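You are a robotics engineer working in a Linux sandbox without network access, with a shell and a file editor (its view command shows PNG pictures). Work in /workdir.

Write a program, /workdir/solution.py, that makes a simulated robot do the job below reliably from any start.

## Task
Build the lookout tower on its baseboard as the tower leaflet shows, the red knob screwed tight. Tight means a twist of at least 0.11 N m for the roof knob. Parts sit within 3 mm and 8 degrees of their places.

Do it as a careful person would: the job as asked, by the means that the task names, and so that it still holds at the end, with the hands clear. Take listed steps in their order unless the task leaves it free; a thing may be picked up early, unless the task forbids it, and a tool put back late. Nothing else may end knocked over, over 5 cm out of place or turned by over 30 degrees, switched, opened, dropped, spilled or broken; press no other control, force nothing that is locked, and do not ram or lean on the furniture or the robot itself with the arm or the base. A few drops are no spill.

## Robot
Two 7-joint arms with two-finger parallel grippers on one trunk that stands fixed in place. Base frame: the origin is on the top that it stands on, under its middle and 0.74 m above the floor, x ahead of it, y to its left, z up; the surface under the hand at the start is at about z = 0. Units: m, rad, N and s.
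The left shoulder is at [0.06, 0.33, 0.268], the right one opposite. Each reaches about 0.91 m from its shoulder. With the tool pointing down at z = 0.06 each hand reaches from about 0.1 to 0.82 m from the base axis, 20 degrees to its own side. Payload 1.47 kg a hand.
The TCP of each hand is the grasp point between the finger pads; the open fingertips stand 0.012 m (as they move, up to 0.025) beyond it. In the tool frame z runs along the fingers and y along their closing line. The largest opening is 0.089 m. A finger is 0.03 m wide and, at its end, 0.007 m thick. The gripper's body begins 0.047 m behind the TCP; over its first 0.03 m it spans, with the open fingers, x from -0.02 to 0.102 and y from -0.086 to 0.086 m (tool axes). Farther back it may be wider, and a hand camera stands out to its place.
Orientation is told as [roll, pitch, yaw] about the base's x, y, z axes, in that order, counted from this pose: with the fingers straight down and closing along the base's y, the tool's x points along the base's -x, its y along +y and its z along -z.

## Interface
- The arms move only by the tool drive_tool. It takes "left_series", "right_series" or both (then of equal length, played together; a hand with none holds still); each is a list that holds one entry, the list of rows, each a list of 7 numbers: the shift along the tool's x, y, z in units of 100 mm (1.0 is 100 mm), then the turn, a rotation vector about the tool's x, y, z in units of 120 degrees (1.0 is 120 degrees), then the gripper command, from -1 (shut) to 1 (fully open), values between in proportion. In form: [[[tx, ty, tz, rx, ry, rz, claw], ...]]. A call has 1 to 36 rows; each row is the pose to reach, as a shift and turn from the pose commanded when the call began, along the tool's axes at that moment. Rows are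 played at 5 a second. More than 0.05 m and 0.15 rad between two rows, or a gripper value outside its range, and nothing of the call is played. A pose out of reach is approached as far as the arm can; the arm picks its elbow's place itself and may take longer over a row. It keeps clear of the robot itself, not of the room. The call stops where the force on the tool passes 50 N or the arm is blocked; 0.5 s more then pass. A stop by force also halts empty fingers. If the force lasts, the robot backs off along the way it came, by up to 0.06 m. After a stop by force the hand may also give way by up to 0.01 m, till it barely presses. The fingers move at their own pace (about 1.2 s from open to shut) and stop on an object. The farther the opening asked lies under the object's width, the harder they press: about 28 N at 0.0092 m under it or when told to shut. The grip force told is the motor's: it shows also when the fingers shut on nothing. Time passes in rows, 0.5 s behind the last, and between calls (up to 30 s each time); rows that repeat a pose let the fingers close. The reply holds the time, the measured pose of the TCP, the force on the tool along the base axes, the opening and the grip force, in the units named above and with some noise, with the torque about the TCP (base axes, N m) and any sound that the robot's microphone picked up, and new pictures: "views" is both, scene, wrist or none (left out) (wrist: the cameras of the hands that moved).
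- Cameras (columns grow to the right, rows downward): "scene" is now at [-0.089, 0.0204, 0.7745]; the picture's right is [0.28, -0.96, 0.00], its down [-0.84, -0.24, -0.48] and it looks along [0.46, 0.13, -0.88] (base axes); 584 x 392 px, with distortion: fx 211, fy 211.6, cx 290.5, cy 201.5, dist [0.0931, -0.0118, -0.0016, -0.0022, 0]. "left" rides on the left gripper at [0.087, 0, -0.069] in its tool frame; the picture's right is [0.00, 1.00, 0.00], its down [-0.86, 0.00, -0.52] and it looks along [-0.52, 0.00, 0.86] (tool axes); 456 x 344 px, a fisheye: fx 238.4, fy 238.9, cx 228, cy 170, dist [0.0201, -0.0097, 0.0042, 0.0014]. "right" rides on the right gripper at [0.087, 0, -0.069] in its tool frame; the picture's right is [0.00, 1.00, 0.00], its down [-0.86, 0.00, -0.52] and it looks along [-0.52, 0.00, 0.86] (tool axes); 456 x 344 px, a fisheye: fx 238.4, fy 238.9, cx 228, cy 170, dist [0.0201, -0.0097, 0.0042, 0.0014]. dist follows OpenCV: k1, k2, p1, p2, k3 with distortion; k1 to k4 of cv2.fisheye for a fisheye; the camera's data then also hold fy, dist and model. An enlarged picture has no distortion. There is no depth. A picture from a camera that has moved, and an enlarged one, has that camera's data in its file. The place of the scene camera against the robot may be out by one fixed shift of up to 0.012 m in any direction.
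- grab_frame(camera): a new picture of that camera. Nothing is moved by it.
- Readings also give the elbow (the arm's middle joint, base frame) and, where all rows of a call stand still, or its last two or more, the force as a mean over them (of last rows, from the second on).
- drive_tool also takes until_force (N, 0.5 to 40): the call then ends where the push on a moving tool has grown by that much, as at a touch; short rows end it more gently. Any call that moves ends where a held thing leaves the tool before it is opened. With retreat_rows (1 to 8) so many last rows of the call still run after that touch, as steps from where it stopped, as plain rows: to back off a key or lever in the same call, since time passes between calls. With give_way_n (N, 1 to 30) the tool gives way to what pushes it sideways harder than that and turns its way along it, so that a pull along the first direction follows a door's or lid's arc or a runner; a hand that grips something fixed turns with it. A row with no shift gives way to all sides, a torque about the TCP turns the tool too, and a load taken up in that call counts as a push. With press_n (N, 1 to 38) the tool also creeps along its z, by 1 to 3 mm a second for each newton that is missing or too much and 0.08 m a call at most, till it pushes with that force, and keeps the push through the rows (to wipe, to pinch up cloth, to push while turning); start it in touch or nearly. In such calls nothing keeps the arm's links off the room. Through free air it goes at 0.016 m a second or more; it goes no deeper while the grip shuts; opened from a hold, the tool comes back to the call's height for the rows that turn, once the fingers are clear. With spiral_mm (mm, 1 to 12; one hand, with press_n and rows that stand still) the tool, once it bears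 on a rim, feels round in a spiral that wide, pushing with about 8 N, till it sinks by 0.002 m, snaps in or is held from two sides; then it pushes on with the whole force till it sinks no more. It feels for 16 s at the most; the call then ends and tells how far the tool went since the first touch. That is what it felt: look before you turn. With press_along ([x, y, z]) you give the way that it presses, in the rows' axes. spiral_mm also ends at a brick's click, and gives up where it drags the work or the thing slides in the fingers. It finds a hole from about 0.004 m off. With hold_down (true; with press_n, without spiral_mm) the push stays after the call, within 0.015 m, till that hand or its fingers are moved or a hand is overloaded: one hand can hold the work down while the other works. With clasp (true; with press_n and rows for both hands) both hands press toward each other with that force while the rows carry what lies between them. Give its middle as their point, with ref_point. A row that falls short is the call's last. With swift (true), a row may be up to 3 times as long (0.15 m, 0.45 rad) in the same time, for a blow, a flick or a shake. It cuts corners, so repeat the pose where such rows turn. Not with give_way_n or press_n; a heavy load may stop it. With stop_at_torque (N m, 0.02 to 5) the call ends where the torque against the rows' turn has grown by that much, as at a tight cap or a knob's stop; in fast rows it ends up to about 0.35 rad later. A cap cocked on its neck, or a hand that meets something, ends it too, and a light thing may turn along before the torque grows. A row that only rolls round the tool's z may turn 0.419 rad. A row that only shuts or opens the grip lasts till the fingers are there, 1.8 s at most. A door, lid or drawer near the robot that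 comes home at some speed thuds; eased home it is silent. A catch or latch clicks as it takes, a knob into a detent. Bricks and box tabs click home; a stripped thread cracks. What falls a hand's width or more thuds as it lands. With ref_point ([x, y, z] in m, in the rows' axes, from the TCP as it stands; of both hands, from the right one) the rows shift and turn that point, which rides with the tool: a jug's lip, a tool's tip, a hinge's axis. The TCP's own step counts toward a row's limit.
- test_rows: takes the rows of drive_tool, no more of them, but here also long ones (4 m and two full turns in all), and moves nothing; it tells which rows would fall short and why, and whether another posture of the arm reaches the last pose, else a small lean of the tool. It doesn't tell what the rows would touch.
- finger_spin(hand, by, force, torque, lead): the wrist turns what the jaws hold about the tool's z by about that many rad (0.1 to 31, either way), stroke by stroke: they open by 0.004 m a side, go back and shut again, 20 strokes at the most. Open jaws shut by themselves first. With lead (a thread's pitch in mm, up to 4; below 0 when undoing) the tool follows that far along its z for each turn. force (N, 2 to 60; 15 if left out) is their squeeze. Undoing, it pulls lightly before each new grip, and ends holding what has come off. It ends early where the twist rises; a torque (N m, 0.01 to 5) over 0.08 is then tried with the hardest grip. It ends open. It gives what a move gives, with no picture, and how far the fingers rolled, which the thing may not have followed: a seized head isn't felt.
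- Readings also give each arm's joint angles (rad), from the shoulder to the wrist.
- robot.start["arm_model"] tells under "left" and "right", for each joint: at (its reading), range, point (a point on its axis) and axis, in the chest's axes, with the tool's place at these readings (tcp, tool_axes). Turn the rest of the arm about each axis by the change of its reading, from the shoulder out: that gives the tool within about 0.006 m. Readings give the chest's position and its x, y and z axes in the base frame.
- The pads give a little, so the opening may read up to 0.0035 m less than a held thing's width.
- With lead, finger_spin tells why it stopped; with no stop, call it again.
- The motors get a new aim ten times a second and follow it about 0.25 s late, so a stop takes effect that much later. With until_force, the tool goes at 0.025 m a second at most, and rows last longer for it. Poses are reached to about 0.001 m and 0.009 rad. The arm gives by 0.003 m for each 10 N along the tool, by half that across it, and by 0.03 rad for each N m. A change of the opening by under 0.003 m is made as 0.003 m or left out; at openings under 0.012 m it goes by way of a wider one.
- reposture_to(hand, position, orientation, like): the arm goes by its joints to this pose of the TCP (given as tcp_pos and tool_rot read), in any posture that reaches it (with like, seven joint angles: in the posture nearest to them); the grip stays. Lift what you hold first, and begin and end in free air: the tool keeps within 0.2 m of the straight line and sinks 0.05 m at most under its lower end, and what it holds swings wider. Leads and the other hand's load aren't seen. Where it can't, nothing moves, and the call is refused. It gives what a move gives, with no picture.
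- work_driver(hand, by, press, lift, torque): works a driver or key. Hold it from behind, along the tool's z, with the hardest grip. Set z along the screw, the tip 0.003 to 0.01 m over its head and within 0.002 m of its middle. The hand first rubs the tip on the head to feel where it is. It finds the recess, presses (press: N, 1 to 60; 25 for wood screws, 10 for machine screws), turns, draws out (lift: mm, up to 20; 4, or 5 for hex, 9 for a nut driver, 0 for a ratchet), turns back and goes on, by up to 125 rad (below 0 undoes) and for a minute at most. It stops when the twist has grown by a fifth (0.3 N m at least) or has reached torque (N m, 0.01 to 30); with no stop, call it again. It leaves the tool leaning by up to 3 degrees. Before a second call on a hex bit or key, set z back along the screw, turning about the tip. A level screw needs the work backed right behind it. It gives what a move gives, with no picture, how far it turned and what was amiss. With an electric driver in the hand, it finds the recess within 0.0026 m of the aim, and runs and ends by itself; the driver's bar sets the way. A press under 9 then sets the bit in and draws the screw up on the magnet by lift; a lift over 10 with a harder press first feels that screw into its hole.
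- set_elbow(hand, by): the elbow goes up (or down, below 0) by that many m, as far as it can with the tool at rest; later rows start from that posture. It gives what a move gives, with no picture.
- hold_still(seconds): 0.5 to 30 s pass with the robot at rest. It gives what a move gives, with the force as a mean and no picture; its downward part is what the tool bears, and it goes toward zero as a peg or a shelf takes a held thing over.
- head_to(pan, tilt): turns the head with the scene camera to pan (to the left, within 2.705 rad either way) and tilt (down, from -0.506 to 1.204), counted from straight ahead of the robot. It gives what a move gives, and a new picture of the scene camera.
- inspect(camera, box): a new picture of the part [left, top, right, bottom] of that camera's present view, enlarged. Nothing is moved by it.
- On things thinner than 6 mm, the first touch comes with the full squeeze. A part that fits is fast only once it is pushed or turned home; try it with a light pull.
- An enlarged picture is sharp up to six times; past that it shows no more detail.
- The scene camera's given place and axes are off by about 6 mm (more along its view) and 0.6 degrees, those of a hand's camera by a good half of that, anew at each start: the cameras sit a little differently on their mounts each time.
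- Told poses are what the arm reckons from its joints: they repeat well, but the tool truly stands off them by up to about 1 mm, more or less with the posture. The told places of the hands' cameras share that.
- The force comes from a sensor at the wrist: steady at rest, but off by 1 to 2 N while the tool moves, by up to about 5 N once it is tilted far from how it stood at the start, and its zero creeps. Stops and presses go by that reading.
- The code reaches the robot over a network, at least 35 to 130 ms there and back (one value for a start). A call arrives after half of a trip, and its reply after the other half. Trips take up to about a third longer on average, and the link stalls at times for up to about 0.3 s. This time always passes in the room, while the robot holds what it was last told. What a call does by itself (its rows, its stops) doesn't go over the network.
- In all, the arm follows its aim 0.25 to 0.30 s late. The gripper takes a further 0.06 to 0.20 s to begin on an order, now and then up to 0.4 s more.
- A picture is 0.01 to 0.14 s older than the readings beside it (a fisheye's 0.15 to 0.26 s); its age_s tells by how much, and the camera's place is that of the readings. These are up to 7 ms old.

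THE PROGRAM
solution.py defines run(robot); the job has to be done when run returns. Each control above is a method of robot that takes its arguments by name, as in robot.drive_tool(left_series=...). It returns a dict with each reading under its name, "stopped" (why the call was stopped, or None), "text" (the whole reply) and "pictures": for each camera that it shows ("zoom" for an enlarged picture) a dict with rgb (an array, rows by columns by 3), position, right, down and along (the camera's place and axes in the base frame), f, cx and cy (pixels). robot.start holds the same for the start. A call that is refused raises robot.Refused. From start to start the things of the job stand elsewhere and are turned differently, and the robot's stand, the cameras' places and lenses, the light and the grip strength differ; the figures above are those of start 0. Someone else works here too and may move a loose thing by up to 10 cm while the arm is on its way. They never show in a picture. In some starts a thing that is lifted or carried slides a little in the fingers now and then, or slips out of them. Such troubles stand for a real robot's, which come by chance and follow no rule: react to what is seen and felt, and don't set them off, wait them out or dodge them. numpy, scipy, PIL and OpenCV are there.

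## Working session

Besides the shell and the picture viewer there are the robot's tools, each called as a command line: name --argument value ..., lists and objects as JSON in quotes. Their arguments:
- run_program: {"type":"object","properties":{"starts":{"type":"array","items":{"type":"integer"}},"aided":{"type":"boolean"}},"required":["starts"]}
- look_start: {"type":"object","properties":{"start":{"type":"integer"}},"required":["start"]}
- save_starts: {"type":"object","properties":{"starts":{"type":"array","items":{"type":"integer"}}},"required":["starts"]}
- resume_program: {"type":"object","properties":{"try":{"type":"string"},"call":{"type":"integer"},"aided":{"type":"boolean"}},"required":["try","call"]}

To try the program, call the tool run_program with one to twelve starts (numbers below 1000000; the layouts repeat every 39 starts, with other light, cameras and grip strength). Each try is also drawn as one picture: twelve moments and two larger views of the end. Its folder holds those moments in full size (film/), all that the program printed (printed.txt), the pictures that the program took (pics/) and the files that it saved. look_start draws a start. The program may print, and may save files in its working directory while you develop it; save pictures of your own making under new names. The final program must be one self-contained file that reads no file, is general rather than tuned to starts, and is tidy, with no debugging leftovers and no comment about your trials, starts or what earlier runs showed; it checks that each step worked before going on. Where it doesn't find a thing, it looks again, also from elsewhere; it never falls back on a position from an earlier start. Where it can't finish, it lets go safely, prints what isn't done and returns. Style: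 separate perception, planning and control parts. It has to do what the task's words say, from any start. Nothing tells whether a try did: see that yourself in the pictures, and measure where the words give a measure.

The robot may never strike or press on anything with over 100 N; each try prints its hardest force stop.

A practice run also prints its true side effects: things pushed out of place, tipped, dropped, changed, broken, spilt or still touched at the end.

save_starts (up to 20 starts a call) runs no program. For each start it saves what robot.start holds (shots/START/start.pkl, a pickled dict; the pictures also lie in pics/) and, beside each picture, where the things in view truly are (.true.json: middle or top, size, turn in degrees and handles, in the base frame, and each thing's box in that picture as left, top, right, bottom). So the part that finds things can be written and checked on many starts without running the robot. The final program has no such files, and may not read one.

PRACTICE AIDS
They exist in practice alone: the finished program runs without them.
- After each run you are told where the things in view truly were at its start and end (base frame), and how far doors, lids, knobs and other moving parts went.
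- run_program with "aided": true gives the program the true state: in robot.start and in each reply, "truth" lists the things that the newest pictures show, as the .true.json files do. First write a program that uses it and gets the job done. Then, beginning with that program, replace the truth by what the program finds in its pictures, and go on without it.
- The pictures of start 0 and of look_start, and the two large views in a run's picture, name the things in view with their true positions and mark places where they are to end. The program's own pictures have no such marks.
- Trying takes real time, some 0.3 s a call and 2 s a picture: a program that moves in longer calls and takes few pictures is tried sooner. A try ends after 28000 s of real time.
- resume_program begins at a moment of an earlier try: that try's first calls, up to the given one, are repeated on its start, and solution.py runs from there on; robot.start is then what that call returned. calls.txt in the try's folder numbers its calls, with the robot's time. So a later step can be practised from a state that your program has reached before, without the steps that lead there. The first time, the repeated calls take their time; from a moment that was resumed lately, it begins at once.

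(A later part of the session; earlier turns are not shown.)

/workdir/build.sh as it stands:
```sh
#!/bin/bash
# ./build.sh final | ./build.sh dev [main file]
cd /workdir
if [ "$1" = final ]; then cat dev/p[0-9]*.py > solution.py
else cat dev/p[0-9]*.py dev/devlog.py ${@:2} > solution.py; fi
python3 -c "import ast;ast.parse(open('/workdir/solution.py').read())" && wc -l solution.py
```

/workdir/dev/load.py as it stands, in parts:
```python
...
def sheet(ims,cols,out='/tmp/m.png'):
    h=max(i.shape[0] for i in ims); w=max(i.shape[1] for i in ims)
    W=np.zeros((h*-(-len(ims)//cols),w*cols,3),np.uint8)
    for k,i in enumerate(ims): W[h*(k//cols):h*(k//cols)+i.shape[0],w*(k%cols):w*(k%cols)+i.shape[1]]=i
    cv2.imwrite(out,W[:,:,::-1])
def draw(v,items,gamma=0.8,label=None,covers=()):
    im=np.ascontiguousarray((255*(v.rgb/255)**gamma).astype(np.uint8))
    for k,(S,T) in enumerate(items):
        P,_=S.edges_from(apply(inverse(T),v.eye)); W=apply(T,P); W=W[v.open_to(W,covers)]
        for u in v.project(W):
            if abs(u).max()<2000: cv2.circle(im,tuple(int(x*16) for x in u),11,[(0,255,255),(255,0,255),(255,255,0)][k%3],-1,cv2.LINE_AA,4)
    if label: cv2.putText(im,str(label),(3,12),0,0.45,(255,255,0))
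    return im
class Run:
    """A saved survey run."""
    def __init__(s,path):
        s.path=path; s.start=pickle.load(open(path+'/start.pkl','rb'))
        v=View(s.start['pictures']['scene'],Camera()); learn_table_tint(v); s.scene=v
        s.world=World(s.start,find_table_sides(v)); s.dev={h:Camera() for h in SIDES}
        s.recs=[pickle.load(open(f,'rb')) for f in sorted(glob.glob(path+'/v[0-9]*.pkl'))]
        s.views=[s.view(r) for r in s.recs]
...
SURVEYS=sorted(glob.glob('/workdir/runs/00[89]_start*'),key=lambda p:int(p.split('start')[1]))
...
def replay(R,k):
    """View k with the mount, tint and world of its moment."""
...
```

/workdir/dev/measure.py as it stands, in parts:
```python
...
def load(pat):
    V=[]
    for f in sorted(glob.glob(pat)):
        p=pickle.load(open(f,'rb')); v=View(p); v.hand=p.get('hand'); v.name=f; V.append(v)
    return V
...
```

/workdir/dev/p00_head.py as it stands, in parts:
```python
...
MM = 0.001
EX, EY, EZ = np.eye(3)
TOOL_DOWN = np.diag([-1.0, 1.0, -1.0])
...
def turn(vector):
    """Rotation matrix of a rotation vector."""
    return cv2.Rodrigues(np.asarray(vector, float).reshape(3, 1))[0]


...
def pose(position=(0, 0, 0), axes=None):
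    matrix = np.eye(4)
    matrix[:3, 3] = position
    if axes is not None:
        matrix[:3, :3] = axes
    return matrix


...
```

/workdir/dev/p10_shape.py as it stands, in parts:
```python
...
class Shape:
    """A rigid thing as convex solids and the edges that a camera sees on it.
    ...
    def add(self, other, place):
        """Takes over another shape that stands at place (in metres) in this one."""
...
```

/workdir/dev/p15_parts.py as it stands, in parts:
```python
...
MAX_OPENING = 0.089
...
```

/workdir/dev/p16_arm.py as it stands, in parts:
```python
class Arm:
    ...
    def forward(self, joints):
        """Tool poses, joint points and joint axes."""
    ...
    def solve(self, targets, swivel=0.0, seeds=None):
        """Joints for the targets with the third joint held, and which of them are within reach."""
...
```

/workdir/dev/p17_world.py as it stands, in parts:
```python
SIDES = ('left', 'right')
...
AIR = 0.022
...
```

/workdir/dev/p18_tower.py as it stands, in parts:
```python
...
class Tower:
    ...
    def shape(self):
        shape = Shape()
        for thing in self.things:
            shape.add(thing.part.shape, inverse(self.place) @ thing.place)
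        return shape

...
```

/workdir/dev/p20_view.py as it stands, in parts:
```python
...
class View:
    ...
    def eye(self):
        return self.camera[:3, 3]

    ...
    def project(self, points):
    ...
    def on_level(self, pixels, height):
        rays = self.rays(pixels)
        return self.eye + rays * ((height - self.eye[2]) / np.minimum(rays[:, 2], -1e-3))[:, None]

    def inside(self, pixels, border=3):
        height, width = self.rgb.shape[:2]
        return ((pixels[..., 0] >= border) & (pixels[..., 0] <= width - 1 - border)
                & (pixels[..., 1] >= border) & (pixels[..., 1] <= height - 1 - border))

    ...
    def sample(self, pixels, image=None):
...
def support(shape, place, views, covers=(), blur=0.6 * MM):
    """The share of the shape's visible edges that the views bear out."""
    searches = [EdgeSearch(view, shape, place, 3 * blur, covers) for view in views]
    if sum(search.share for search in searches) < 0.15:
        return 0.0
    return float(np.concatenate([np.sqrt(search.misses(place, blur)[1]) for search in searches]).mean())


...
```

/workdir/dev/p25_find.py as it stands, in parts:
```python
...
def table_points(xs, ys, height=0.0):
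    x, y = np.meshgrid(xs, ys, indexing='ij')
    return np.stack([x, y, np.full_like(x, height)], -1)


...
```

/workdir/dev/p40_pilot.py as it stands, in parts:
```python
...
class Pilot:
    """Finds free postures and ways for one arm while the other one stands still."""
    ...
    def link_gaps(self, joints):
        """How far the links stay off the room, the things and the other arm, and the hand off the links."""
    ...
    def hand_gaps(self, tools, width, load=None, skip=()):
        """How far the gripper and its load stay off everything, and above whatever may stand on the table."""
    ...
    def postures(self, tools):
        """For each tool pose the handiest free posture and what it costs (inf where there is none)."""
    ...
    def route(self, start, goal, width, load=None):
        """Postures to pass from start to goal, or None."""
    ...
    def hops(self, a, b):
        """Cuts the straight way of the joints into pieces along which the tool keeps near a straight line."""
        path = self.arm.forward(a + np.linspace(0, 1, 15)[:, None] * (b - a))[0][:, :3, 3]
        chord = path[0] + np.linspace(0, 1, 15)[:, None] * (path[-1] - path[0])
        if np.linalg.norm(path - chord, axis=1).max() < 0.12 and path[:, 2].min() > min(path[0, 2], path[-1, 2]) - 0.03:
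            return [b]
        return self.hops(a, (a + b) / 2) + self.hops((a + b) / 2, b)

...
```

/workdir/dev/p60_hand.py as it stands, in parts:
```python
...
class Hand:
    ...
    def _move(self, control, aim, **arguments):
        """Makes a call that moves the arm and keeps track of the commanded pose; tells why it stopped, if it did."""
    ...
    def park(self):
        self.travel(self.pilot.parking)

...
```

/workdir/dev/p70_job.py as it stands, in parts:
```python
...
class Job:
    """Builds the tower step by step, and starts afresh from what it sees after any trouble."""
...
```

```bash
cd /workdir; for s in 2 5; do grep -n -m3 -B7 'REFUSED' runs/013_start$s/log.txt | cut -c1-420; done; grep -c REFUSED runs/*/log.txt; head -c 1500 runs/013_start2/calls.txt
```

```text
245-        err [0.,0.,-0.1] [0.,0.,0.]
246-    .181 t=362.2 drive l n=15 {'until_force': 15} p=[0.2265, 0.0184, 0.2868] r=[0.014, -0.504, -2.997] F=[0.3, 0.4, 0.0] T=[-0.06, 0.04, 0.02] w=0.0416 
247-        err [0.6,0.5,0.5] [0.,0.,0.]
248-    .182 t=363.5 repos l n=0  p=[0.3698, 0.0574, 0.2298] r=[-0.002, -0.454, -2.447] F=[0.2, 0.9, 0.3] T=[-0.11, 0.04, 0.02] w=0.0416 
249-        err [0.2,0.39,-0.47] [-0.07,0.24,-0.25]
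250-    .185 t=366.4 repos l n=0  p=[0.3238, -0.0978, 0.2666] r=[-0.002, -0.154, 2.444] F=[0.0, 0.6, -0.1] T=[-0.1, 0.0, 0.0] w=0.0416 
251-        err [0.23,-0.4,0.03] [0.23,0.1,0.01]
252:  #188 reposture_to REFUSED reposture_to was refused: it found no way there; nothing moved
253-        err [117.34,53.89,9.82] [0.25,-0.19,120.07]
254-#188 TROUBLE brace frame reposture_to was refused: it found no way there; nothing moved
255-    .189 t=368.6 repos l n=0  p=[0.324, -0.0973, 0.2664] r=[-0.002, -0.154, 2.445] F=[0.1, 0.7, 0.3] T=[-0.12, 0.0, 0.0] w=0.0416 
256-        err [0.43,0.1,-0.17] [0.23,0.1,0.07]
257-    .192 t=371.3 repos l n=0  p=[0.3696, 0.0572, 0.2305] r=[0.003, -0.452, -2.445] F=[0.3, 0.8, 0.2] T=[-0.13, 0.04, 0.03] w=0.0416 
258-        err [-0.,0.19,0.23] [-0.19,-0.01,-0.01]
259:  #195 reposture_to REFUSED reposture_to was refused: it found no way there; nothing moved
260-        err [162.94,208.29,-26.28] [-21.09,-12.42,-158.39]
261-#195 TROUBLE brace frame reposture_to was refused: it found no way there; nothing moved
262-    .196 t=373.7 repos l n=0  p=[0.3696, 0.0571, 0.2302] r=[0.003, -0.452, -2.445] F=[0.3, 0.6, 0.2] T=[-0.1, 0.05, 0.01] w=0.0416 
263-        err [-0.,0.09,-0.07] [-0.19,-0.01,-0.01]
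264-    .199 t=377.2 repos l n=0  p=[0.3236, -0.0967, 0.2668] r=[-0.003, -0.15, 2.442] F=[0.0, 0.7, 0.1] T=[-0.12, 0.0, 0.0] w=0.0416 
265-        err [0.03,0.7,0.23] [0.13,-0.11,-0.11]
266:  #202 reposture_to REFUSED reposture_to was refused: it found no way there; nothing moved
305-#221 tower [0.06,-0.26,0.01] 0.0272 0.85
306-#221 seat brace frame [0.31,-0.25,1.02] 0.2 0.96
307-#221 transfer platform platform at [ 0.232 -0.261  0.061] tilt 0 left 0deg/40/0.5>0deg/40/0.0
308-    .222 t=478.7 drive l n=1  p=[0.2634, -0.1245, 0.2248] r=[-0.007, 0.009, -3.098] F=[0.2, -0.5, -0.1] T=[0.07, 0.05, -0.02] w=0.0389 
309-        err [0.,0.5,-0.5] [-0.,0.06,0.]
310-    .223 t=481.8 repos l n=0  p=[0.2443, -0.2011, 0.292] r=[-0.019, -0.031, 1.173] F=[0.0, -0.6, 0.2] T=[0.08, 0.01, -0.01] w=0.0389 
311-        err [0.3,-0.31,0.52] [-0.07,0.05,0.05]
312:  #224 reposture_to REFUSED reposture_to was refused: it found no way there; nothing moved
--
494-        err [0.16,0.38,0.37] [0.01,0.13,-0.41]
495-    .345 t=727.6 drive r n=1  p=[0.38, -0.2319, 0.0403] r=[0.001, -0.735, 0.614] F=[0.0, 0.4, 0.0] T=[-0.05, -0.03, -0.05] w=0.0257 
496-        err [0.46,0.48,0.47] [-0.02,0.11,-0.05]
497-#345 width 0.0257 0.026
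498-    .346 t=732.3 drive r n=9 {'until_force': 15} p=[0.3796, -0.2322, 0.1398] r=[0.001, -0.735, 0.614] F=[-0.2, 0.6, -0.2] T=[-0.05, -0.03, -0.07] w=0.0257 
499-        err [0.06,0.18,-0.03] [-0.02,0.11,-0.05]
500-#348 load 0.7 0.7 [-0.13,1.29,-0.39] [0.03,0.07,0.02]
501:  #349 reposture_to REFUSED reposture_to was refused: it found no way there; nothing moved
502-        err [23.89,63.12,-81.53] [-58.37,-83.77,110.22]
503-#349 TROUBLE knob reposture_to was refused: it found no way there; nothing moved
504-#350 load 0.7 0.7 [0.08,0.07,-0.14] [0.,0.02,0.]
505:  #351 reposture_to REFUSED reposture_to was refused: it found no way there; nothing moved
runs/010_start38/log.txt:0
runs/013_start2/log.txt:10
runs/013_start20/log.txt:0
runs/013_start5/log.txt:13
runs/013_start8/log.txt:0
runs/014_start8/log.txt:0
1 3.6 s reposture_to
2 6.6 s reposture_to
3 7.8 s hold_still
4 7.9 s inspect
5 11.7 s reposture_to
6 12.7 s hold_still
7 12.8 s inspect
8 16.0 s reposture_to
9 17.1 s hold_still
10 17.2 s inspect
11 20.9 s reposture_to
12 22.0 s hold_still
13 22.1 s inspect
14 24.8 s reposture_to
15 25.9 s hold_still
16 25.9 s inspect
17 27.7 s reposture_to
18 28.8 s hold_still
19 28.8 s inspect
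20 31.5 s reposture_to
21 32.5 s hold_still
22 32.6 s inspect
23 35.6 s reposture_to
24 36.6 s hold_still
25 36.7 s inspect
26 39.8 s reposture_to
27 40.9 s hold_still
28 40.9 s inspect
29 43.0 s reposture_to
30 45.1 s reposture_to
31 46.2 s hold_still
32 46.2 s inspect
33 50.6 s reposture_to
34 51.6 s hold_still
35 51.7 s inspect
36 53.2 s reposture_to
37 54.3 s hold_still
38 54.4 s inspect
39 57.0 s reposture_to
40 58.0 s hold_still
41 58.1 s inspect
42 59.1 s reposture_to
43 60.1 s hold_still
44 60.2 s inspect
45 63.8 s reposture_to
46 64.9 s hold_still
47 65.0 s inspect
48 68.2 s reposture_to
49 69.3 s hold_still
50 69.3 s inspect
51 71.5 s reposture_to
52 72.6 s hold_still
53 72.7 s inspect
54 76.7 s reposture_to
55 77.7 s hold_still
56 77.8 s inspect
57 109.3 s drive_tool
58 112.5 s reposture_to
59 113.3 s drive_tool
60 114.3 s hold_still
61 114.4 s inspect
62 121.1 s drive_tool
63 122.2 s hold_still
64 122.2 s inspect
65 123.0 s drive_tool
66 125.2 s drive_tool
67 126.8 s drive_tool
68 134.6 s drive_tool
69 135.7 s hold_still
70 135.7 s inspect
71 138.1 s reposture_to
72 145.6 s drive_tool
73 1
```

```bash
cd /workdir/dev; cat > ex6.py <<'E'

def run(robot):
    pickle.dump(robot.start, open('start.pkl', 'wb'))
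    job = Job(robot); w = job.world
    rng = np.random.default_rng(1)
    for h in job.hands.values(): h.park()
    data = []
    for side in SIDES:
        hand = job.hands[side]; hand.other.park(); sign = 1 if side == 'left' else -1
        n = 0
        while n < 110:
            lean = rng.choice([0, 0, 0.25, 0.5, 0.8, 1.2])
            tool = pose((rng.uniform(0.08, 0.45), sign * rng.uniform(-0.35, 0.45), rng.uniform(0.24, 0.38)), turn(EZ * rng.uniform(-3.14, 3.14)) @ turn(EY * lean * rng.choice([-1, 1])) @ TOOL_DOWN)
            joints, cost = hand.pilot.postures(tool)
            if not np.isfinite(cost[0]) or hand.pilot.hand_gaps(tool[None], MAX_OPENING).min() < AIR: continue
            way = hand.pilot.route(hand.joints, joints[0], hand.width)
            if not way: continue
            n += 1
            for goal in [j for a, b in zip([hand.joints, *way], way) for j in hand.pilot.hops(a, b)]:
                a = hand.joints; t = hand.pilot.arm.forward(goal)[0][0]; t0 = hand.rig.readings['t']
                try:
                    st = hand._move('reposture_to', t, hand=side, position=t[:3, 3].tolist(), orientation=Rotation.from_matrix(t[:3, :3] @ TOOL_DOWN).as_euler('xyz').tolist(), like=goal.tolist())
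                except Trouble as e:
                    st = str(e)
                data.append((side, a, goal, hand.other.joints, st, hand.joints, hand.rig.readings['t'] - t0))
                if st: break
        try: hand.park()
        except Trouble as e: print('park', e)
    pickle.dump(data, open('data.pkl', 'wb'))
    print(len(data), collections.Counter(d[4] for d in data))
E
cd ..; ./build.sh dev dev/ex6.py
```

```text
2438 solution.py
```

run_program --starts '[8]'

```text
start 8: the program ran to its end; ended at 787 s after 257 calls; force stops 0; side effects: none; picture: runs/015_start8/film.png
truly, at the start (base frame, m): tower baseboard middle [0.279, 0.056, 0.018], turned -61.0 degrees; tower leg middle [0.227, 0.479, 0.067], turned -102.0 degrees; tower leg middle [0.213, 0.419, 0.067], turned -102.0 degrees; tower leg middle [0.2, 0.358, 0.067], turned -102.0 degrees; tower leg middle [0.187, 0.297, 0.067], turned -102.0 degrees; brace frame middle [0.354, 0.407, 0.022], turned -102.0 degrees; tower platform middle [0.211, -0.15, 0.061], turned 74.0 degrees; lookout room middle [0.394, -0.281, 0.031], turned -47.0 degrees; tower roof middle [0.433, -0.177, 0.027], turned 179.0 degrees; toy ladder middle [0.427, 0.382, 0.077], turned 93.0 degrees; roof knob middle [0.288, -0.398, 0.021], turned 31.0 degrees; tower leaflet middle [0.604, -0.175, 0.133], turned -90.0 degrees; lookout board middle [0.335, -0.279, 0.005], turned -96.0 degrees; steamer leaflet middle [0.604, 0.285, 0.133], turned -90.0 degrees; trestle board middle [0.295, 0.369, 0.009], turned -102.0 degrees
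truly, at the end (base frame, m): tower baseboard middle [0.279, 0.056, 0.018], turned -61.0 degrees; tower leg middle [0.227, 0.479, 0.067], turned -102.0 degrees; tower leg middle [0.213, 0.419, 0.067], turned -102.0 degrees; tower leg middle [0.2, 0.358, 0.067], turned -102.0 degrees; tower leg middle [0.187, 0.297, 0.067], turned -102.0 degrees; brace frame middle [0.354, 0.407, 0.022], turned -102.0 degrees; tower platform middle [0.211, -0.15, 0.061], turned 74.0 degrees; lookout room middle [0.394, -0.281, 0.031], turned -47.0 degrees; tower roof middle [0.433, -0.177, 0.027], turned 179.0 degrees; toy ladder middle [0.427, 0.382, 0.077], turned 93.0 degrees; roof knob middle [0.288, -0.398, 0.021], turned 31.0 degrees; long notched log middle [0.372, -0.649, 0.145], turned -91.0 degrees; short rough log middle [0.172, -0.65, 0.137], turned -92.0 degrees; long rough log middle [0.218, -0.67, 0.137], turned -91.0 degrees; shortest rough log middle [0.125, -0.64, 0.137], turned -90.0 degrees; long notched log middle [0.407, -0.65, 0.145], turned -91.0 degrees
252 Counter({None: 251, 'reposture_to was refused: it found no way there; nothing moved': 1})
```

```bash
cd /workdir/dev; cat > /tmp/a.py <<'E'
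exec(open('/workdir/dev/load.py').read())
np.set_printoptions(precision=3,suppress=True,linewidth=200)
R=Run('/workdir/runs/015_start8'); w=R.world
data=pickle.load(open('/workdir/runs/015_start8/data.pkl','rb'))
rows=[]
for side,a,b,o,st,got,dt in data:
    p=Pilot(w,side); p.other_joints=o
    J=a+np.linspace(0,1,25)[:,None]*(b-a); T=p.arm.forward(J)[0]; path=T[:,:3,3]
    chord=path[0]+np.linspace(0,1,25)[:,None]*(path[-1]-path[0])
    g=p.link_gaps(J).min(0); h=p.hand_gaps(T,MAX_OPENING).min(0)
    f=np.r_[np.linalg.norm(path-chord,axis=1).max(),min(path[0,2],path[-1,2])-path[:,2].min(),g,h[1:3],np.abs(b-a).max(),np.abs(got-b).max(),dt]
    rows.append(f)
    if st or np.abs(got-b).max()>0.1: print(side,st,'\n',a,b,got,path[[0,-1]].ravel(),'\n',f)
rows=np.array(rows); print(np.percentile(rows,[0,2,10,50,90,100],axis=0))
E
python3 /tmp/a.py
```

```text
left None 
 [ 0.546 -0.136  0.     2.096  0.408  2.321  0.407] [ 0.273  0.045  0.     1.899 -0.559  2.278 -0.558] [ 0.412  0.049 -0.148  1.894 -0.555  2.278 -0.564] [0.161 0.161 0.352 0.329 0.385 0.356] 
 [0.025 0.022 0.136 0.06  0.06  0.06  0.082 0.106 0.28  0.111 0.06  0.967 0.148 1.9  ]
left None 
 [ 0.96   0.192  0.463  1.812 -0.641  1.175 -1.429] [ 1.208 -0.008  0.     1.676 -0.     1.474  1.991] [ 0.897 -0.009  0.309  1.676  0.002  1.475  1.991] [ 0.26  -0.18   0.259  0.229 -0.114  0.359] 
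 [0.015 0.    0.009 0.06  0.06  0.06  0.082 0.316 0.014 0.107 0.039 3.42  0.311 4.7  ]
left None 
 [ 0.284 -1.087  0.     2.529 -0.003  1.7   -0.59 ] [ 1.076  0.117  0.     1.551 -0.     1.473  2.656] [ 0.974  0.124  0.112  1.543 -0.014  1.478  2.667] [ 0.224  0.283  0.325  0.303 -0.12   0.35 ] 
 [0.084 0.    0.077 0.06  0.06  0.06  0.082 0.162 0.154 0.171 0.046 3.246 0.112 4.5  ]
left None 
 [ 0.89   0.258 -0.005  1.67   0.002  1.213 -0.204] [ 0.656 -0.019 -0.003  1.856 -0.     1.305  0.475] [ 0.789 -0.016 -0.133  1.852 -0.002  1.306  0.478] [ 0.408 -0.096  0.244  0.436  0.042  0.3  ] 
 [0.007 0.    0.096 0.06  0.06  0.06  0.082 0.345 0.255 0.156 0.06  0.679 0.133 2.5  ]
left None 
 [ 0.789 -0.016 -0.133  1.852 -0.002  1.306  0.478] [ 0.233 -0.019  0.     1.998  0.401  1.48   0.844] [ 0.562 -0.021 -0.326  2.     0.396  1.475  0.85 ] [0.437 0.041 0.3   0.423 0.148 0.256] 
 [0.011 0.    0.126 0.06  0.06  0.06  0.082 0.277 0.336 0.145 0.06  0.556 0.329 1.5  ]
left None 
 [ 0.815 -0.747 -0.007  2.611  0.148  1.07  -0.641] [0.129 0.103 0.    2.09  1.072 1.616 0.872] [ 0.232  0.106 -0.108  2.084  1.075  1.625  0.873] [0.259 0.083 0.27  0.418 0.062 0.282] 
 [0.042 0.012 0.039 0.06  0.035 0.06  0.082 0.266 0.276 0.122 0.06  1.513 0.108 2.6  ]
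left None 
 [ 0.559 -0.173  0.005  2.094 -0.183  1.717  0.105] [ 1.281 -0.012  0.     2.256 -1.096  1.563  2.3  ] [ 1.016 -0.009  0.265  2.255 -1.096  1.562  2.302] [0.339 0.209 0.272 0.372 0.052 0.272] 
 [0.044 0.012 0.023 0.06  0.06  0.06  0.082 0.239 0.11  0.156 0.06  2.195 0.265 3.3  ]
left None 
 [ 0.749 -0.459  0.035  2.18   0.014  1.424  1.499] [ 0.152  0.092  0.     1.551 -0.137  1.98  -0.287] [ 0.26   0.094 -0.119  1.55  -0.129  1.977 -0.295] [0.301 0.086 0.332 0.441 0.307 0.356] 
 [0.025 0.    0.089 0.06  0.06  0.06  0.082 0.245 0.287 0.132 0.06  1.786 0.119 2.9  ]
left None 
 [0.496 0.003 0.017 2.032 1.154 1.573 1.07 ] [ 0.763 -0.075  0.     1.848 -0.     1.368  1.382] [ 0.581 -0.073  0.171  1.845  0.016  1.37   1.37 ] [ 0.313 -0.072  0.353  0.391  0.014  0.324] 
 [0.048 0.024 0.144 0.06  0.06  0.06  0.082 0.29  0.241 0.194 0.06  1.154 0.182 2.1  ]
left None 
 [-0.517 -0.866 -0.007  2.578  0.197  1.583  0.901] [ 0.395  0.049  0.     1.948  0.435  1.424 -2.215] [ 0.288  0.052  0.11   1.944  0.429  1.426 -2.213] [0.257 0.387 0.276 0.415 0.076 0.249] 
 [0.063 0.    0.084 0.06  0.06  0.06  0.082 0.167 0.261 0.084 0.054 3.116 0.11  4.3  ]
right None 
 [ 1.182  0.293  0.002  1.817 -0.045  0.229  0.058] [ 0.67  -0.012  0.     1.699 -0.12   1.673  2.639] [ 0.84  -0.01  -0.169  1.696 -0.122  1.676  2.639] [ 0.323  0.318  0.307  0.408 -0.094  0.343] 
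 [0.065 0.01  0.052 0.06  0.06  0.06  0.082 0.276 0.05  0.188 0.06  2.581 0.17  3.8  ]
right None 
 [ 0.243 -0.225  0.056  2.22   0.01   1.148  0.859] [ 1.297 -0.027  0.     1.776  0.082  1.629 -2.809] [ 1.103 -0.028  0.192  1.777  0.084  1.627 -2.808] [ 0.447 -0.209  0.248  0.152  0.072  0.321] 
 [0.057 0.    0.02  0.06  0.06  0.06  0.082 0.263 0.072 0.03  0.06  3.668 0.194 4.9  ]
right None 
 [ 1.208 -0.014  0.086  1.913 -0.262  1.246 -1.525] [ 0.499 -0.022  0.     2.1   -0.373  1.777 -0.461] [ 0.742 -0.024 -0.241  2.101 -0.377  1.778 -0.454] [ 0.242  0.112  0.284  0.357 -0.275  0.242] 
 [0.06  0.002 0.021 0.06  0.06  0.06  0.082 0.212 0.091 0.11  0.06  1.064 0.243 2.   ]
right None 
 [ 1.052  0.843  0.445  0.623 -0.332  1.719 -2.182] [ 0.322 -0.012  0.223  1.501  0.003  1.653 -0.656] [ 0.463 -0.007  0.084  1.494  0.003  1.656 -0.654] [ 0.294  0.282  0.303  0.453 -0.091  0.42 ] 
 [0.053 0.    0.018 0.06  0.06  0.06  0.082 0.312 0.023 0.158 0.06  1.526 0.141 3.5  ]
right None 
 [-0.068 -0.36   0.005  2.222  0.007  1.278 -2.327] [ 0.862 -0.054 -0.448  1.654 -0.152  0.97  -2.499] [ 0.754 -0.054 -0.346  1.658 -0.143  0.967 -2.508] [ 0.432 -0.352  0.29   0.602 -0.123  0.462] 
 [0.034 0.    0.112 0.06  0.06  0.06  0.082 0.277 0.353 0.073 0.06  0.93  0.108 2.8  ]
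right None 
 [-0.894 -0.813 -0.014  2.466  0.435  1.726  1.094] [-0.236  0.097  0.     1.979 -0.234  2.246 -0.22 ] [-0.36   0.099  0.127  1.976 -0.236  2.248 -0.208] [ 0.261 -0.412  0.324  0.263 -0.436  0.298] 
 [0.029 0.    0.024 0.06  0.06  0.06  0.082 0.135 0.216 0.039 0.059 1.314 0.127 2.3  ]
right None 
 [ 0.819 -0.194  0.031  1.696  0.005  1.637  1.822] [ 1.235  0.05   0.     1.834 -0.628  1.763  2.247] [ 0.955  0.058  0.29   1.826 -0.639  1.775  2.251] [ 0.328 -0.022  0.42   0.328 -0.022  0.32 ] 
 [0.018 0.    0.042 0.06  0.06  0.06  0.082 0.255 0.124 0.16  0.06  0.633 0.29  1.6  ]
right reposture_to was refused: it found no way there; nothing moved 
 [ 0.955  0.058  0.29   1.826 -0.639  1.775  2.251] [ 1.146  0.629  0.     0.898  0.644  2.139 -2.151] [ 0.955  0.058  0.29   1.826 -0.639  1.775  2.251] [ 0.328 -0.021  0.32   0.128  0.181  0.365] 
 [0.036 0.018 0.025 0.06  0.06  0.06  0.082 0.235 0.016 0.105 0.042 4.402 4.402 0.   ]
right None 
 [1.08  0.426 0.019 1.138 0.068 1.817 0.316] [ 0.916  0.104 -0.9    1.862 -0.16   1.979  2.817] [ 0.808  0.099 -0.791  1.857 -0.161  1.983  2.822] [ 0.285  0.146  0.336  0.366 -0.364  0.286] 
 [0.093 0.    0.053 0.06  0.06  0.06  0.082 0.202 0.123 0.11  0.06  2.501 0.109 3.6  ]
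right None 
 [ 0.808  0.099 -0.791  1.857 -0.161  1.983  2.822] [0.699 0.042 0.    1.879 0.257 1.98  0.34 ] [ 0.988  0.042 -0.293  1.878  0.262  1.983  0.33 ] [ 0.366 -0.364  0.286  0.248 -0.086  0.291] 
 [0.035 0.008 0.102 0.06  0.06  0.06  0.082 0.182 0.274 0.109 0.06  2.482 0.293 3.6  ]
[[0.001 0.    0.007 0.06  0.034 0.06  0.053 0.094 0.014 0.024 0.024 0.248 0.002 0.   ]
 [0.003 0.    0.01  0.06  0.055 0.06  0.068 0.108 0.018 0.028 0.027 0.422 0.003 1.402]
 [0.01  0.    0.02  0.06  0.06  0.06  0.082 0.149 0.065 0.06  0.042 0.686 0.005 1.7  ]
 [0.034 0.    0.052 0.06  0.06  0.06  0.082 0.22  0.207 0.135 0.06  1.524 0.021 2.75 ]
 [0.077 0.009 0.112 0.06  0.06  0.06  0.082 0.313 0.34  0.191 0.06  3.672 0.09  4.99 ]
 [0.12  0.029 0.148 0.06  0.06  0.06  0.082 0.411 0.378 0.242 0.06  5.354 4.402 6.8  ]]
```

```bash
cd /workdir/dev; cat > /tmp/a.py <<'E'
exec(open('/workdir/dev/load.py').read())
import re
np.set_printoptions(precision=3,suppress=True,linewidth=200)
for s in (2,5):
    R=Run(f'/workdir/runs/013_start{s}'); w=R.world; replay(R,len(R.recs)-1)
    L=open(f'/workdir/runs/013_start{s}/log.txt').read().split('\n'); seen=set()
    last={}
    for i,l in enumerate(L):
        m=re.match(r'\s+\.(\d+) t=([\d.]+) \w+ (\w) .*p=(\[.*?\]) r=(\[.*?\])',l)
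        if m: last[m[3]]=pose(eval(m[4]),Rotation.from_euler('xyz',eval(m[5])).as_matrix()@TOOL_DOWN); lastside=m[3]; t=float(m[2])
        if 'REFUSED' in l:
            e=[np.array(eval(x)) for x in re.findall(r'\[.*?\]',L[i+1])]
            side={'l':'left','r':'right'}[lastside]; T=last[lastside]
            G=pose(T[:3,3]-e[0]*MM,turn(np.radians(e[1])).T@T[:3,:3])
            key=tuple(np.round(np.r_[T[:3,3],G[:3,3]],2))
            if key in seen: continue
            seen.add(key)
            rec=min(R.recs,key=lambda r:abs(r['t']-t)); p=Pilot(w,side); p.other_joints=rec['joints'][p.other_side]
            a,ok=p.arm.solve(T,seeds=rec['joints'][side]); a=a[0]
            if not ok[0]: a=p.postures(T)[0][0]
            b,c=p.postures(G); b=b[0]
            J=a+np.linspace(0,1,25)[:,None]*(b-a); TT=p.arm.forward(J)[0]; path=TT[:,:3,3]
            chord=path[0]+np.linspace(0,1,25)[:,None]*(path[-1]-path[0])
            print(s,l[:8],side,path[[0,-1]].ravel(),'\n  ',a,b,'\n  dev',np.linalg.norm(path-chord,axis=1).max().round(3),'sink',(min(path[0,2],path[-1,2])-path[:,2].min()).round(3),p.link_gaps(J).min(0),'end',p.link_gaps(J[-1:])[0,-1].round(3),p.hand_gaps(TT,MAX_OPENING).min(0))
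print(w.arms['right'].low,w.arms['right'].high)
E
python3 /tmp/a.py
```

```text
2   #188 r left [ 0.324 -0.098  0.267  0.206 -0.152  0.257] 
   [0.958 0.212 0.045 1.644 0.035 1.434 0.298] [ 1.341  0.107  0.     1.833 -0.158  1.224 -1.397] 
  dev 0.004 sink 0.0 [0.01  0.06  0.06  0.06  0.082 0.339 0.035] end 0.035 [0.06  0.113 0.045 0.06  0.083]
2   #195 r left [ 0.37   0.057  0.231  0.207 -0.151  0.257] 
   [ 0.681 -0.08  -0.176  2.146  0.427  1.271  1.035] [ 1.34   0.105  0.     1.835 -0.158  1.224 -1.397] 
  dev 0.023 sink 0.0 [0.011 0.06  0.06  0.06  0.082 0.291 0.036] end 0.036 [0.06  0.113 0.048 0.06  0.047]
5   #224 r left [ 0.244 -0.201  0.292  0.232 -0.261  0.256] 
   [ 1.237  0.304  0.017  1.468 -0.041  1.381 -0.707] [ 0.979  0.546  0.45   1.266 -0.232  1.379 -2.504] 
  dev 0.005 sink 0.0 [0.036 0.06  0.06  0.06  0.082 0.359 0.032] end 0.068 [0.06  0.165 0.025 0.06  0.084]
5   #349 r right [ 0.38  -0.232  0.14   0.356 -0.295  0.221] 
   [ 0.422 -0.577  0.009  3.003  1.661  0.129  1.345] [-0.376 -0.612  0.     2.714  0.741  1.24  -2.009] 
  dev 0.059 sink 0.0 [0.114 0.06  0.06  0.06  0.032 0.231 0.335] end 0.335 [ 0.06   0.179  0.06   0.044 -0.041]
5   #351 r right [ 0.38  -0.232  0.14   0.418 -0.156  0.231] 
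   [ 0.422 -0.577  0.009  3.003  1.661  0.129  1.345] [ 0.119 -0.309  0.     2.471  0.822  1.058 -1.901] 
  dev 0.052 sink 0.0 [0.147 0.06  0.06  0.06  0.032 0.257 0.397] end 0.397 [ 0.06   0.189  0.06   0.042 -0.041]
5   #370 r right [ 0.38  -0.232  0.14   0.464 -0.263  0.353] 
   [ 0.422 -0.577  0.009  3.003  1.661  0.129  1.345] [-0.136 -0.588  0.     2.45   0.828  0.986  0.321] 
  dev 0.057 sink 0.0 [0.144 0.06  0.06  0.06  0.032 0.257 0.365] end 0.365 [ 0.06   0.181  0.06   0.044 -0.041]
[-3.054 -2.025 -3.054 -0.052 -3.054 -1.658 -3.054] [3.054 2.059 3.054 3.159 3.054 3.107 3.054]
```

```bash
cd /workdir; grep -n 'transfer knob' runs/013_start8/log.txt | head -3; n=$(grep -n -m1 'transfer knob' runs/013_start8/log.txt | cut -d: -f1); sed -n "$n,$((n+22))p" runs/013_start8/log.txt | cut -c1-420; ls runs/013_start8/film
```

```text
504:#373 transfer knob knob at [ 0.31  -0.468  0.014] tilt 82 right 2deg/44/2.0>80deg/54/1.6 REST[ 0.38 -0.28]
525:#390 transfer knob knob at [ 0.309 -0.468  0.013] tilt 83 right 3deg/44/2.0>80deg/54/1.5 REST[ 0.38 -0.28]
546:#407 transfer knob knob at [ 0.309 -0.468  0.013] tilt 83 right 3deg/44/2.0>80deg/54/1.6 REST[ 0.38 -0.28]
#373 transfer knob knob at [ 0.31  -0.468  0.014] tilt 82 right 2deg/44/2.0>80deg/54/1.6 REST[ 0.38 -0.28]
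    .374 t=763.9 drive r n=1  p=[0.2621, -0.3865, 0.2345] r=[0.0, -0.15, -1.049] F=[0.1, -0.5, -0.3] T=[0.07, 0.0, 0.0] w=0.0441 
        err [0.17,0.08,0.29] [0.,0.,-0.1]
    .375 t=770.2 repos r n=0  p=[0.3026, -0.4669, 0.2307] r=[-0.004, -0.035, -0.105] F=[0.0, -0.5, -0.3] T=[0.08, 0.01, 0.0] w=0.0441 
        err [-0.19,0.05,-0.07] [-0.22,0.1,-0.]
    .376 t=771.1 drive r n=1 {'until_force': 7} p=[0.3025, -0.4668, 0.2307] r=[-0.004, -0.035, -0.105] F=[0.3, -0.4, -0.4] T=[0.06, 0.04, 0.0] w=0.0441 
        err [-0.3,0.15,-0.07] [-0.22,0.1,-0.]
#378 follow knob [-0.39,0.26,-0.01] 0.91
    .379 t=778.9 drive r n=13 {'until_force': 7} p=[0.3021, -0.4664, 0.0956] r=[-0.007, -0.037, -0.106] F=[-0.1, 0.0, 0.0] T=[0.02, 0.04, -0.03] w=0.0441 stopped in row 11 (right hand): the force on the tool changed by as much as was asked; the commanded pose now lies on the row's line, as far along as the tool got
        err [-0.3,0.37,32.84] [-0.4,0.01,-0.25]
#379 TROUBLE knob the hand met something
    .380 t=779.8 drive r n=1  p=[0.3023, -0.4665, 0.0958] r=[-0.005, -0.037, -0.105] F=[-0.4, -0.1, 0.1] T=[0.01, -0.03, -0.02] w=0.0441 
        err [0.2,-0.1,0.2] [0.11,-0.01,0.06]
    .381 t=785.8 drive r n=10 {'until_force': 15} p=[0.3023, -0.468, 0.231] r=[-0.003, -0.037, -0.105] F=[0.0, -0.6, -0.3] T=[0.09, 0.0, -0.01] w=0.0441 
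        err [0.2,-1.6,0.23] [0.23,-0.02,0.07]
    .382 t=787.2 repos r n=0  p=[0.3146, -0.4658, 0.2714] r=[-0.002, -0.002, 0.353] F=[0.1, -0.6, -0.6] T=[0.08, 0.03, 0.01] w=0.0441 
        err [-0.21,0.19,0.66] [-0.07,-0.15,0.23]
    .385 t=791.7 repos r n=0  p=[0.4083, -0.409, 0.2313] r=[0.004, -0.101, 2.794] F=[-0.1, -0.3, -0.3] T=[0.05, -0.01, -0.01] w=0.0441 
        err [-0.09,0.35,0.25] [-0.19,0.13,0.11]
    .388 t=795.1 repos r n=0  p=[0.269, -0.3602, 0.2311] r=[0.0, -0.103, -2.091] F=[0.2, -0.3, -0.2] T=[0.05, 0.02, -0.02] w=0.0441 
        err [-0.38,0.29,0.05] [-0.15,0.09,0.19]
#390 transfer knob knob at [ 0.309 -0.468  0.013] tilt 83 right 3deg/44/2.0>80deg/54/1.5 REST[ 0.38 -0.28]
    .391 t=819.4 drive r n=1  p=[0.2693, -0.3605, 0.2309] r=[0.0, -0.103, -2.094] F=[-0.1, -0.3, -0.4] T=[0.04, -0.01, -0.01] w=0.0441 
00_0s.png
01_36s.png
02_59s.png
03_139s.png
04_208s.png
05_268s.png
06_390s.png
07_497s.png
08_688s.png
09_985s.png
10_1094s.png
11_1283s.png
```

```bash
cd /workdir/dev; cat > /tmp/a.py <<'E'
exec(open('/workdir/dev/load.py').read())
R=Run('/workdir/runs/013_start8'); print(R.world.wall,R.world.bench)
ks=[k for k,r in enumerate(R.recs) if 765<r['t']<800]; print(ks)
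ims=[draw(replay(R,k)[1],[],label=k) for k in ks]
f=cv2.imread('/workdir/runs/013_start8/film/09_985s.png')[:,:,::-1]; print(f.shape)
ims.append(cv2.resize(f,(456,int(456*f.shape[0]/f.shape[1]))))
ims.append(cv2.resize(R.start['pictures']['scene']['rgb'][:,292:],(340,456)))
sheet(ims,3)
E
python3 /tmp/a.py
```

```text
0.6260000000000002 -0.5739999999999997
[91, 92, 93, 94]
(400, 640, 3)
```

View /tmp/m.png

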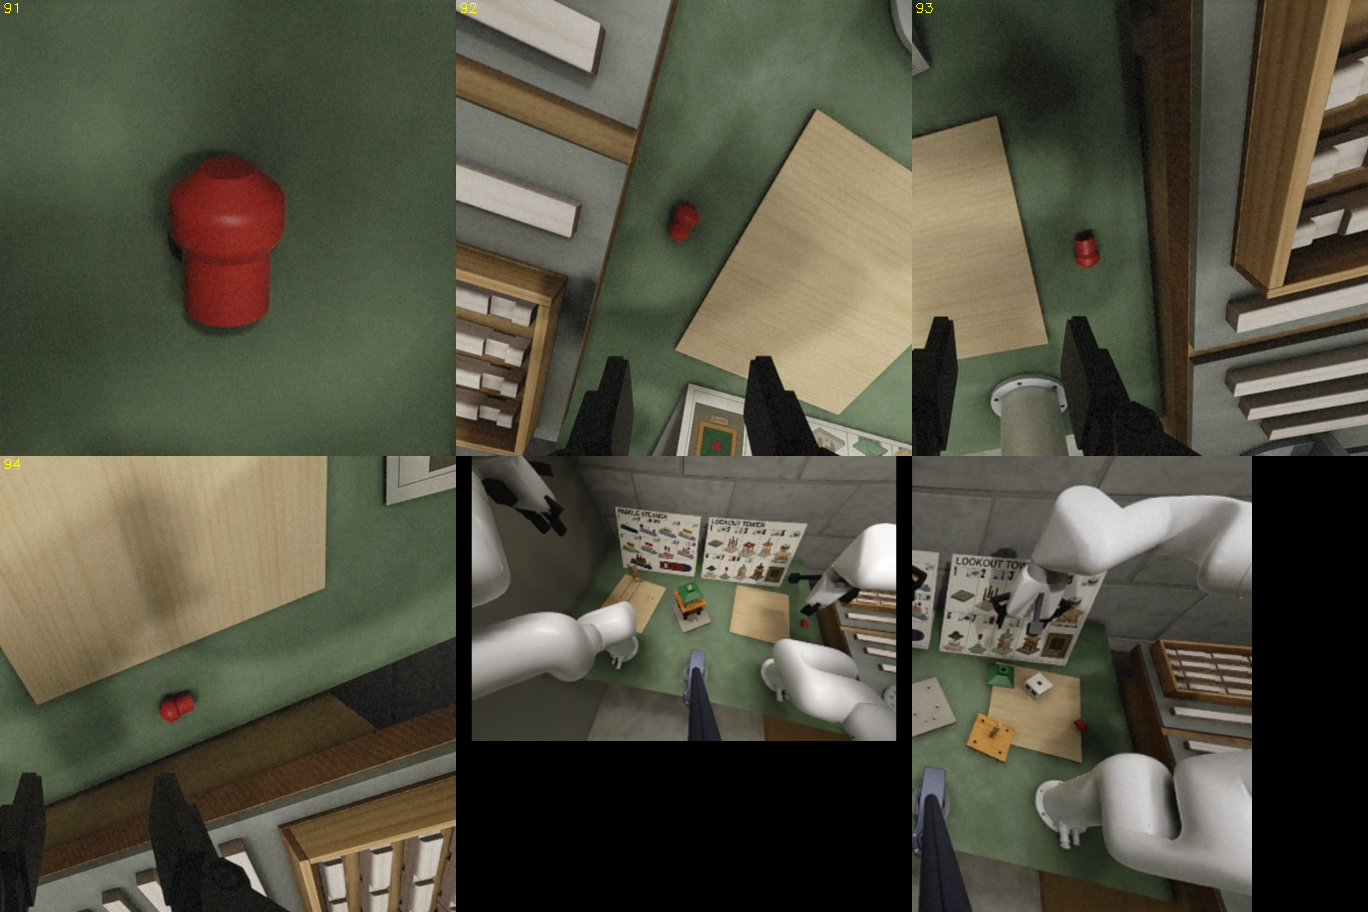

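```bash
cd /workdir/dev; cat > /tmp/a.py <<'E'
exec(open('/workdir/dev/load.py').read())
np.set_printoptions(precision=3,suppress=True,linewidth=200)
R=Run('/workdir/runs/013_start8')
pts={92:[(210,25),(116,375)],93:[(282,20),(277,340)],94:[(10,432),(450,290)]}
for k,px in pts.items():
    r,v=replay(R,k)
    for z in (0.08,0.1,0.11,0.12,0.13,0.14): print(k,z,v.on_level(px,z)[:,:2].ravel())
# top views at bench level for the surveys
ims=[]
for p in SURVEYS[:12]:
    R=Run(p); vs=[v for v in R.views if v.side=='right']
    v=min(vs,key=lambda v:abs(v.eye[1]-(R.world.bench+0.03))+ (0 if v.inside(v.project(np.array([0.3,R.world.bench,0.12])),40) else 1))
    wall=min((0.555,0.655,0.705,0.755),key=lambda w:abs(w-R.world.wall))
    print(p[-8:],round(R.world.wall,3),wall,v.eye)
    g=table_points(np.arange(0.65,-0.1,-0.002),np.arange(wall-1.2+0.12,wall-1.2-0.2,-0.002),0.127)
    px=v.project(g); im=(v.sample(px)*v.inside(px)[...,None]).astype(np.uint8); im[::4,60]=(255,255,0); im[::4,45]=(0,255,255)
    ims.append(im)
sheet(ims,6)
E
python3 /tmp/a.py
```

```text
92 0.08 [ 0.189 -0.524  0.48  -0.527]
92 0.1 [ 0.193 -0.522  0.462 -0.525]
92 0.11 [ 0.194 -0.521  0.453 -0.524]
92 0.12 [ 0.196 -0.52   0.443 -0.523]
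92 0.13 [ 0.198 -0.519  0.434 -0.522]
92 0.14 [ 0.2   -0.518  0.425 -0.521]
93 0.08 [ 0.475 -0.542  0.212 -0.541]
93 0.1 [ 0.477 -0.532  0.238 -0.531]
93 0.11 [ 0.478 -0.528  0.251 -0.526]
93 0.12 [ 0.479 -0.523  0.264 -0.522]
93 0.13 [ 0.48  -0.518  0.277 -0.517]
93 0.14 [ 0.481 -0.513  0.29  -0.512]
94 0.08 [ 0.017 -0.578  0.511 -0.586]
94 0.1 [ 0.044 -0.55   0.493 -0.558]
94 0.11 [ 0.057 -0.537  0.484 -0.544]
94 0.12 [ 0.071 -0.523  0.475 -0.53 ]
94 0.13 [ 0.084 -0.509  0.466 -0.516]
94 0.14 [ 0.098 -0.495  0.456 -0.501]
8_start0 0.766 0.755 [ 0.454 -0.026  0.388]
9_start1 0.65 0.655 [ 0.107 -0.157  0.374]
9_start9 0.546 0.555 [ 0.454 -0.245  0.387]
_start10 0.758 0.755 [ 0.454 -0.034  0.387]
_start11 0.538 0.555 [ 0.454 -0.253  0.387]
_start12 0.638 0.655 [ 0.157 -0.109  0.374]
_start13 0.714 0.705 [0.299 0.016 0.374]
_start14 0.678 0.655 [ 0.108 -0.129  0.372]
_start16 0.542 0.555 [ 0.3   -0.155  0.373]
_start17 0.554 0.555 [ 0.299 -0.143  0.374]
_start21 0.762 0.755 [0.299 0.065 0.374]
_start29 0.742 0.755 [ 0.106 -0.067  0.373]
```

View /tmp/m.png

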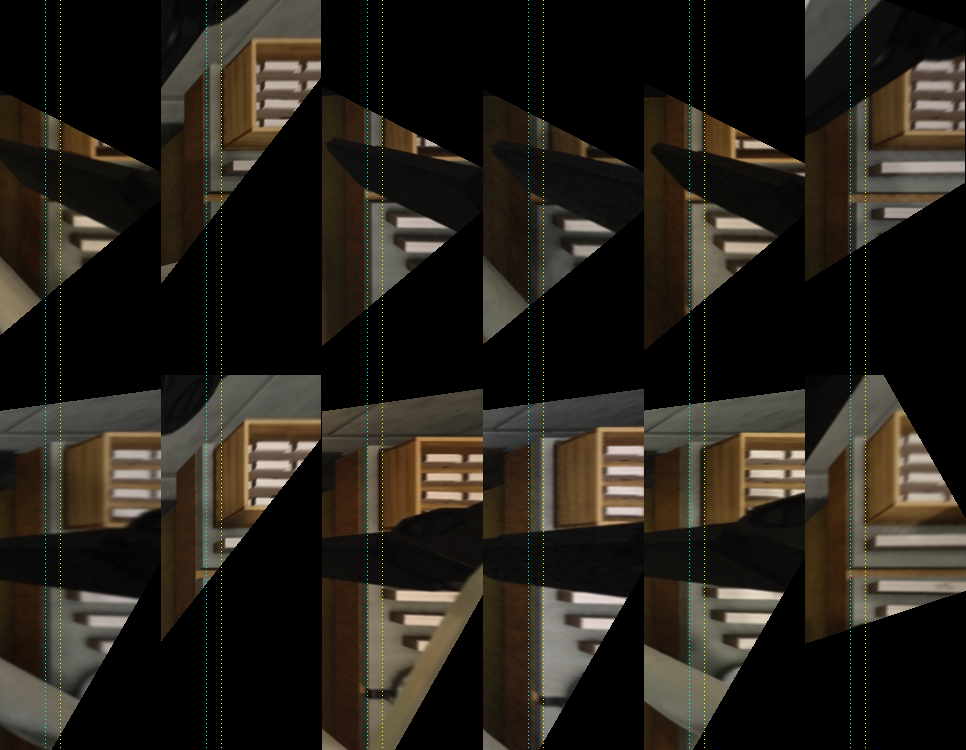

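```bash
cd /workdir/dev; grep -n '^#' ../runs/013_start20/log.txt | awk -F: '$1>520' | cut -c1-150 | head -40; cat > /tmp/a.py <<'E'
exec(open('/workdir/dev/load.py').read())
R=Run('/workdir/runs/013_start20')
k0=max(k for k,r in enumerate(R.recs) if r['load'])
ims=[]
for k in range(k0,k0+6):
    r,v=replay(R,k)
    ts=[t for t in R.world.parts]
    S=Shape()
    for t in ts: S.add(t.part.shape,t.place)
    ims.append(draw(v,[(S,np.eye(4))],label=f'{k} {support(S,np.eye(4),[v]):.2f}'))
sheet(ims,3)
E
python3 /tmp/a.py
```

```text
523:#369 follow knob [0.36,0.87,0.] 0.83
530:#372 width 0.0252 0.026
533:#375 load 0.87 0.87 [-0.44,0.43,-0.36] [-0.01,1.22,0.]
540:#380 load 0.84 0.84 [-0.34,-0.37,0.42] [0.,0.12,-0.]
541:#380 tower [-1.16,-0.15,0.01] 0.3735 0.68
544:#383 load 0.84 0.84 [0.07,-0.29,0.03] [-0.01,0.25,0.]
545:#383 tower [0.31,0.25,0.01] -0.05152 0.72
550:#385 short knob -0.2 [0.02,0.85]
551:#385 short knob -0.2 [0.02,0.85]
553:#386 spin False [0.25,0.05,0.26]
557:#388 spin False [0.25,0.05,0.25]
561:#390 spin True [0.25,0.05,0.25]
566:#394 tower [-0.43,0.45,0.01] -0.1715 0.73
567:#394 seat knob [-0.82,0.56,-0.74] 0.5 0.79
568:#394 transfer ladder ladder at [0.279 0.375 0.077] tilt 0 left 15deg/68/0.0>15deg/68/0.0
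579:#401 follow ladder [0.26,-0.52,-0.] 0.92
582:#404 follow ladder [-0.93,0.05,-0.] 0.88
589:#407 width 0.0401 0.04
592:#410 load 0.94 0.94 [0.69,0.29,-0.41] [0.33,-0.69,-0.32]
599:#415 load 0.91 0.91 [0.71,-0.16,-0.37] [-0.17,-0.04,-0.06]
600:#415 tower [-1.44,0.1,0.01] -0.2086 0.71
603:#418 load 0.92 0.92 [-0.12,0.26,0.12] [-0.,-0.01,-0.05]
604:#418 tower [1.56,-0.78,0.] -0.06007 0.77
609:#420 short ladder 0.7 [0.54,-0.41]
610:#420 short ladder 0.7 [0.54,-0.41]
615:#424 tower [0.5,-0.29,-0.] -0.5839 0.82
616:#424 seat ladder [0.37,-0.37,1.09] 0.2 0.92
623:#433 tower [1.7,-0.88,0.01] 0.1323 0.48
632:#443 tower [2.,-0.4,0.01] 0.6031 0.53
633:#443 tower [-0.92,-0.52,0.] 0.9942 0.38
634:#443 TROUBLE ladder the baseboard is not to be seen
641:#452 tower [-2.84,0.52,-0.] 0.8068 0.31
650:#462 tower [-0.93,-0.71,0.] 0.8694 0.38
651:#462 tower [-0.61,-2.78,0.] 1.072 0.37
652:#462 TROUBLE ladder the baseboard is not to be seen
659:#471 tower [0.86,0.79,0.01] 1.153 0.3
668:#481 tower [2.6,-2.34,-0.01] -1.698 0.33
669:#481 tower [-1.32,3.83,-0.] -2.139 0.33
670:#481 TROUBLE ladder the baseboard is not to be seen
677:#490 tower [-5.55,4.75,-0.] -5.439 0.21
```

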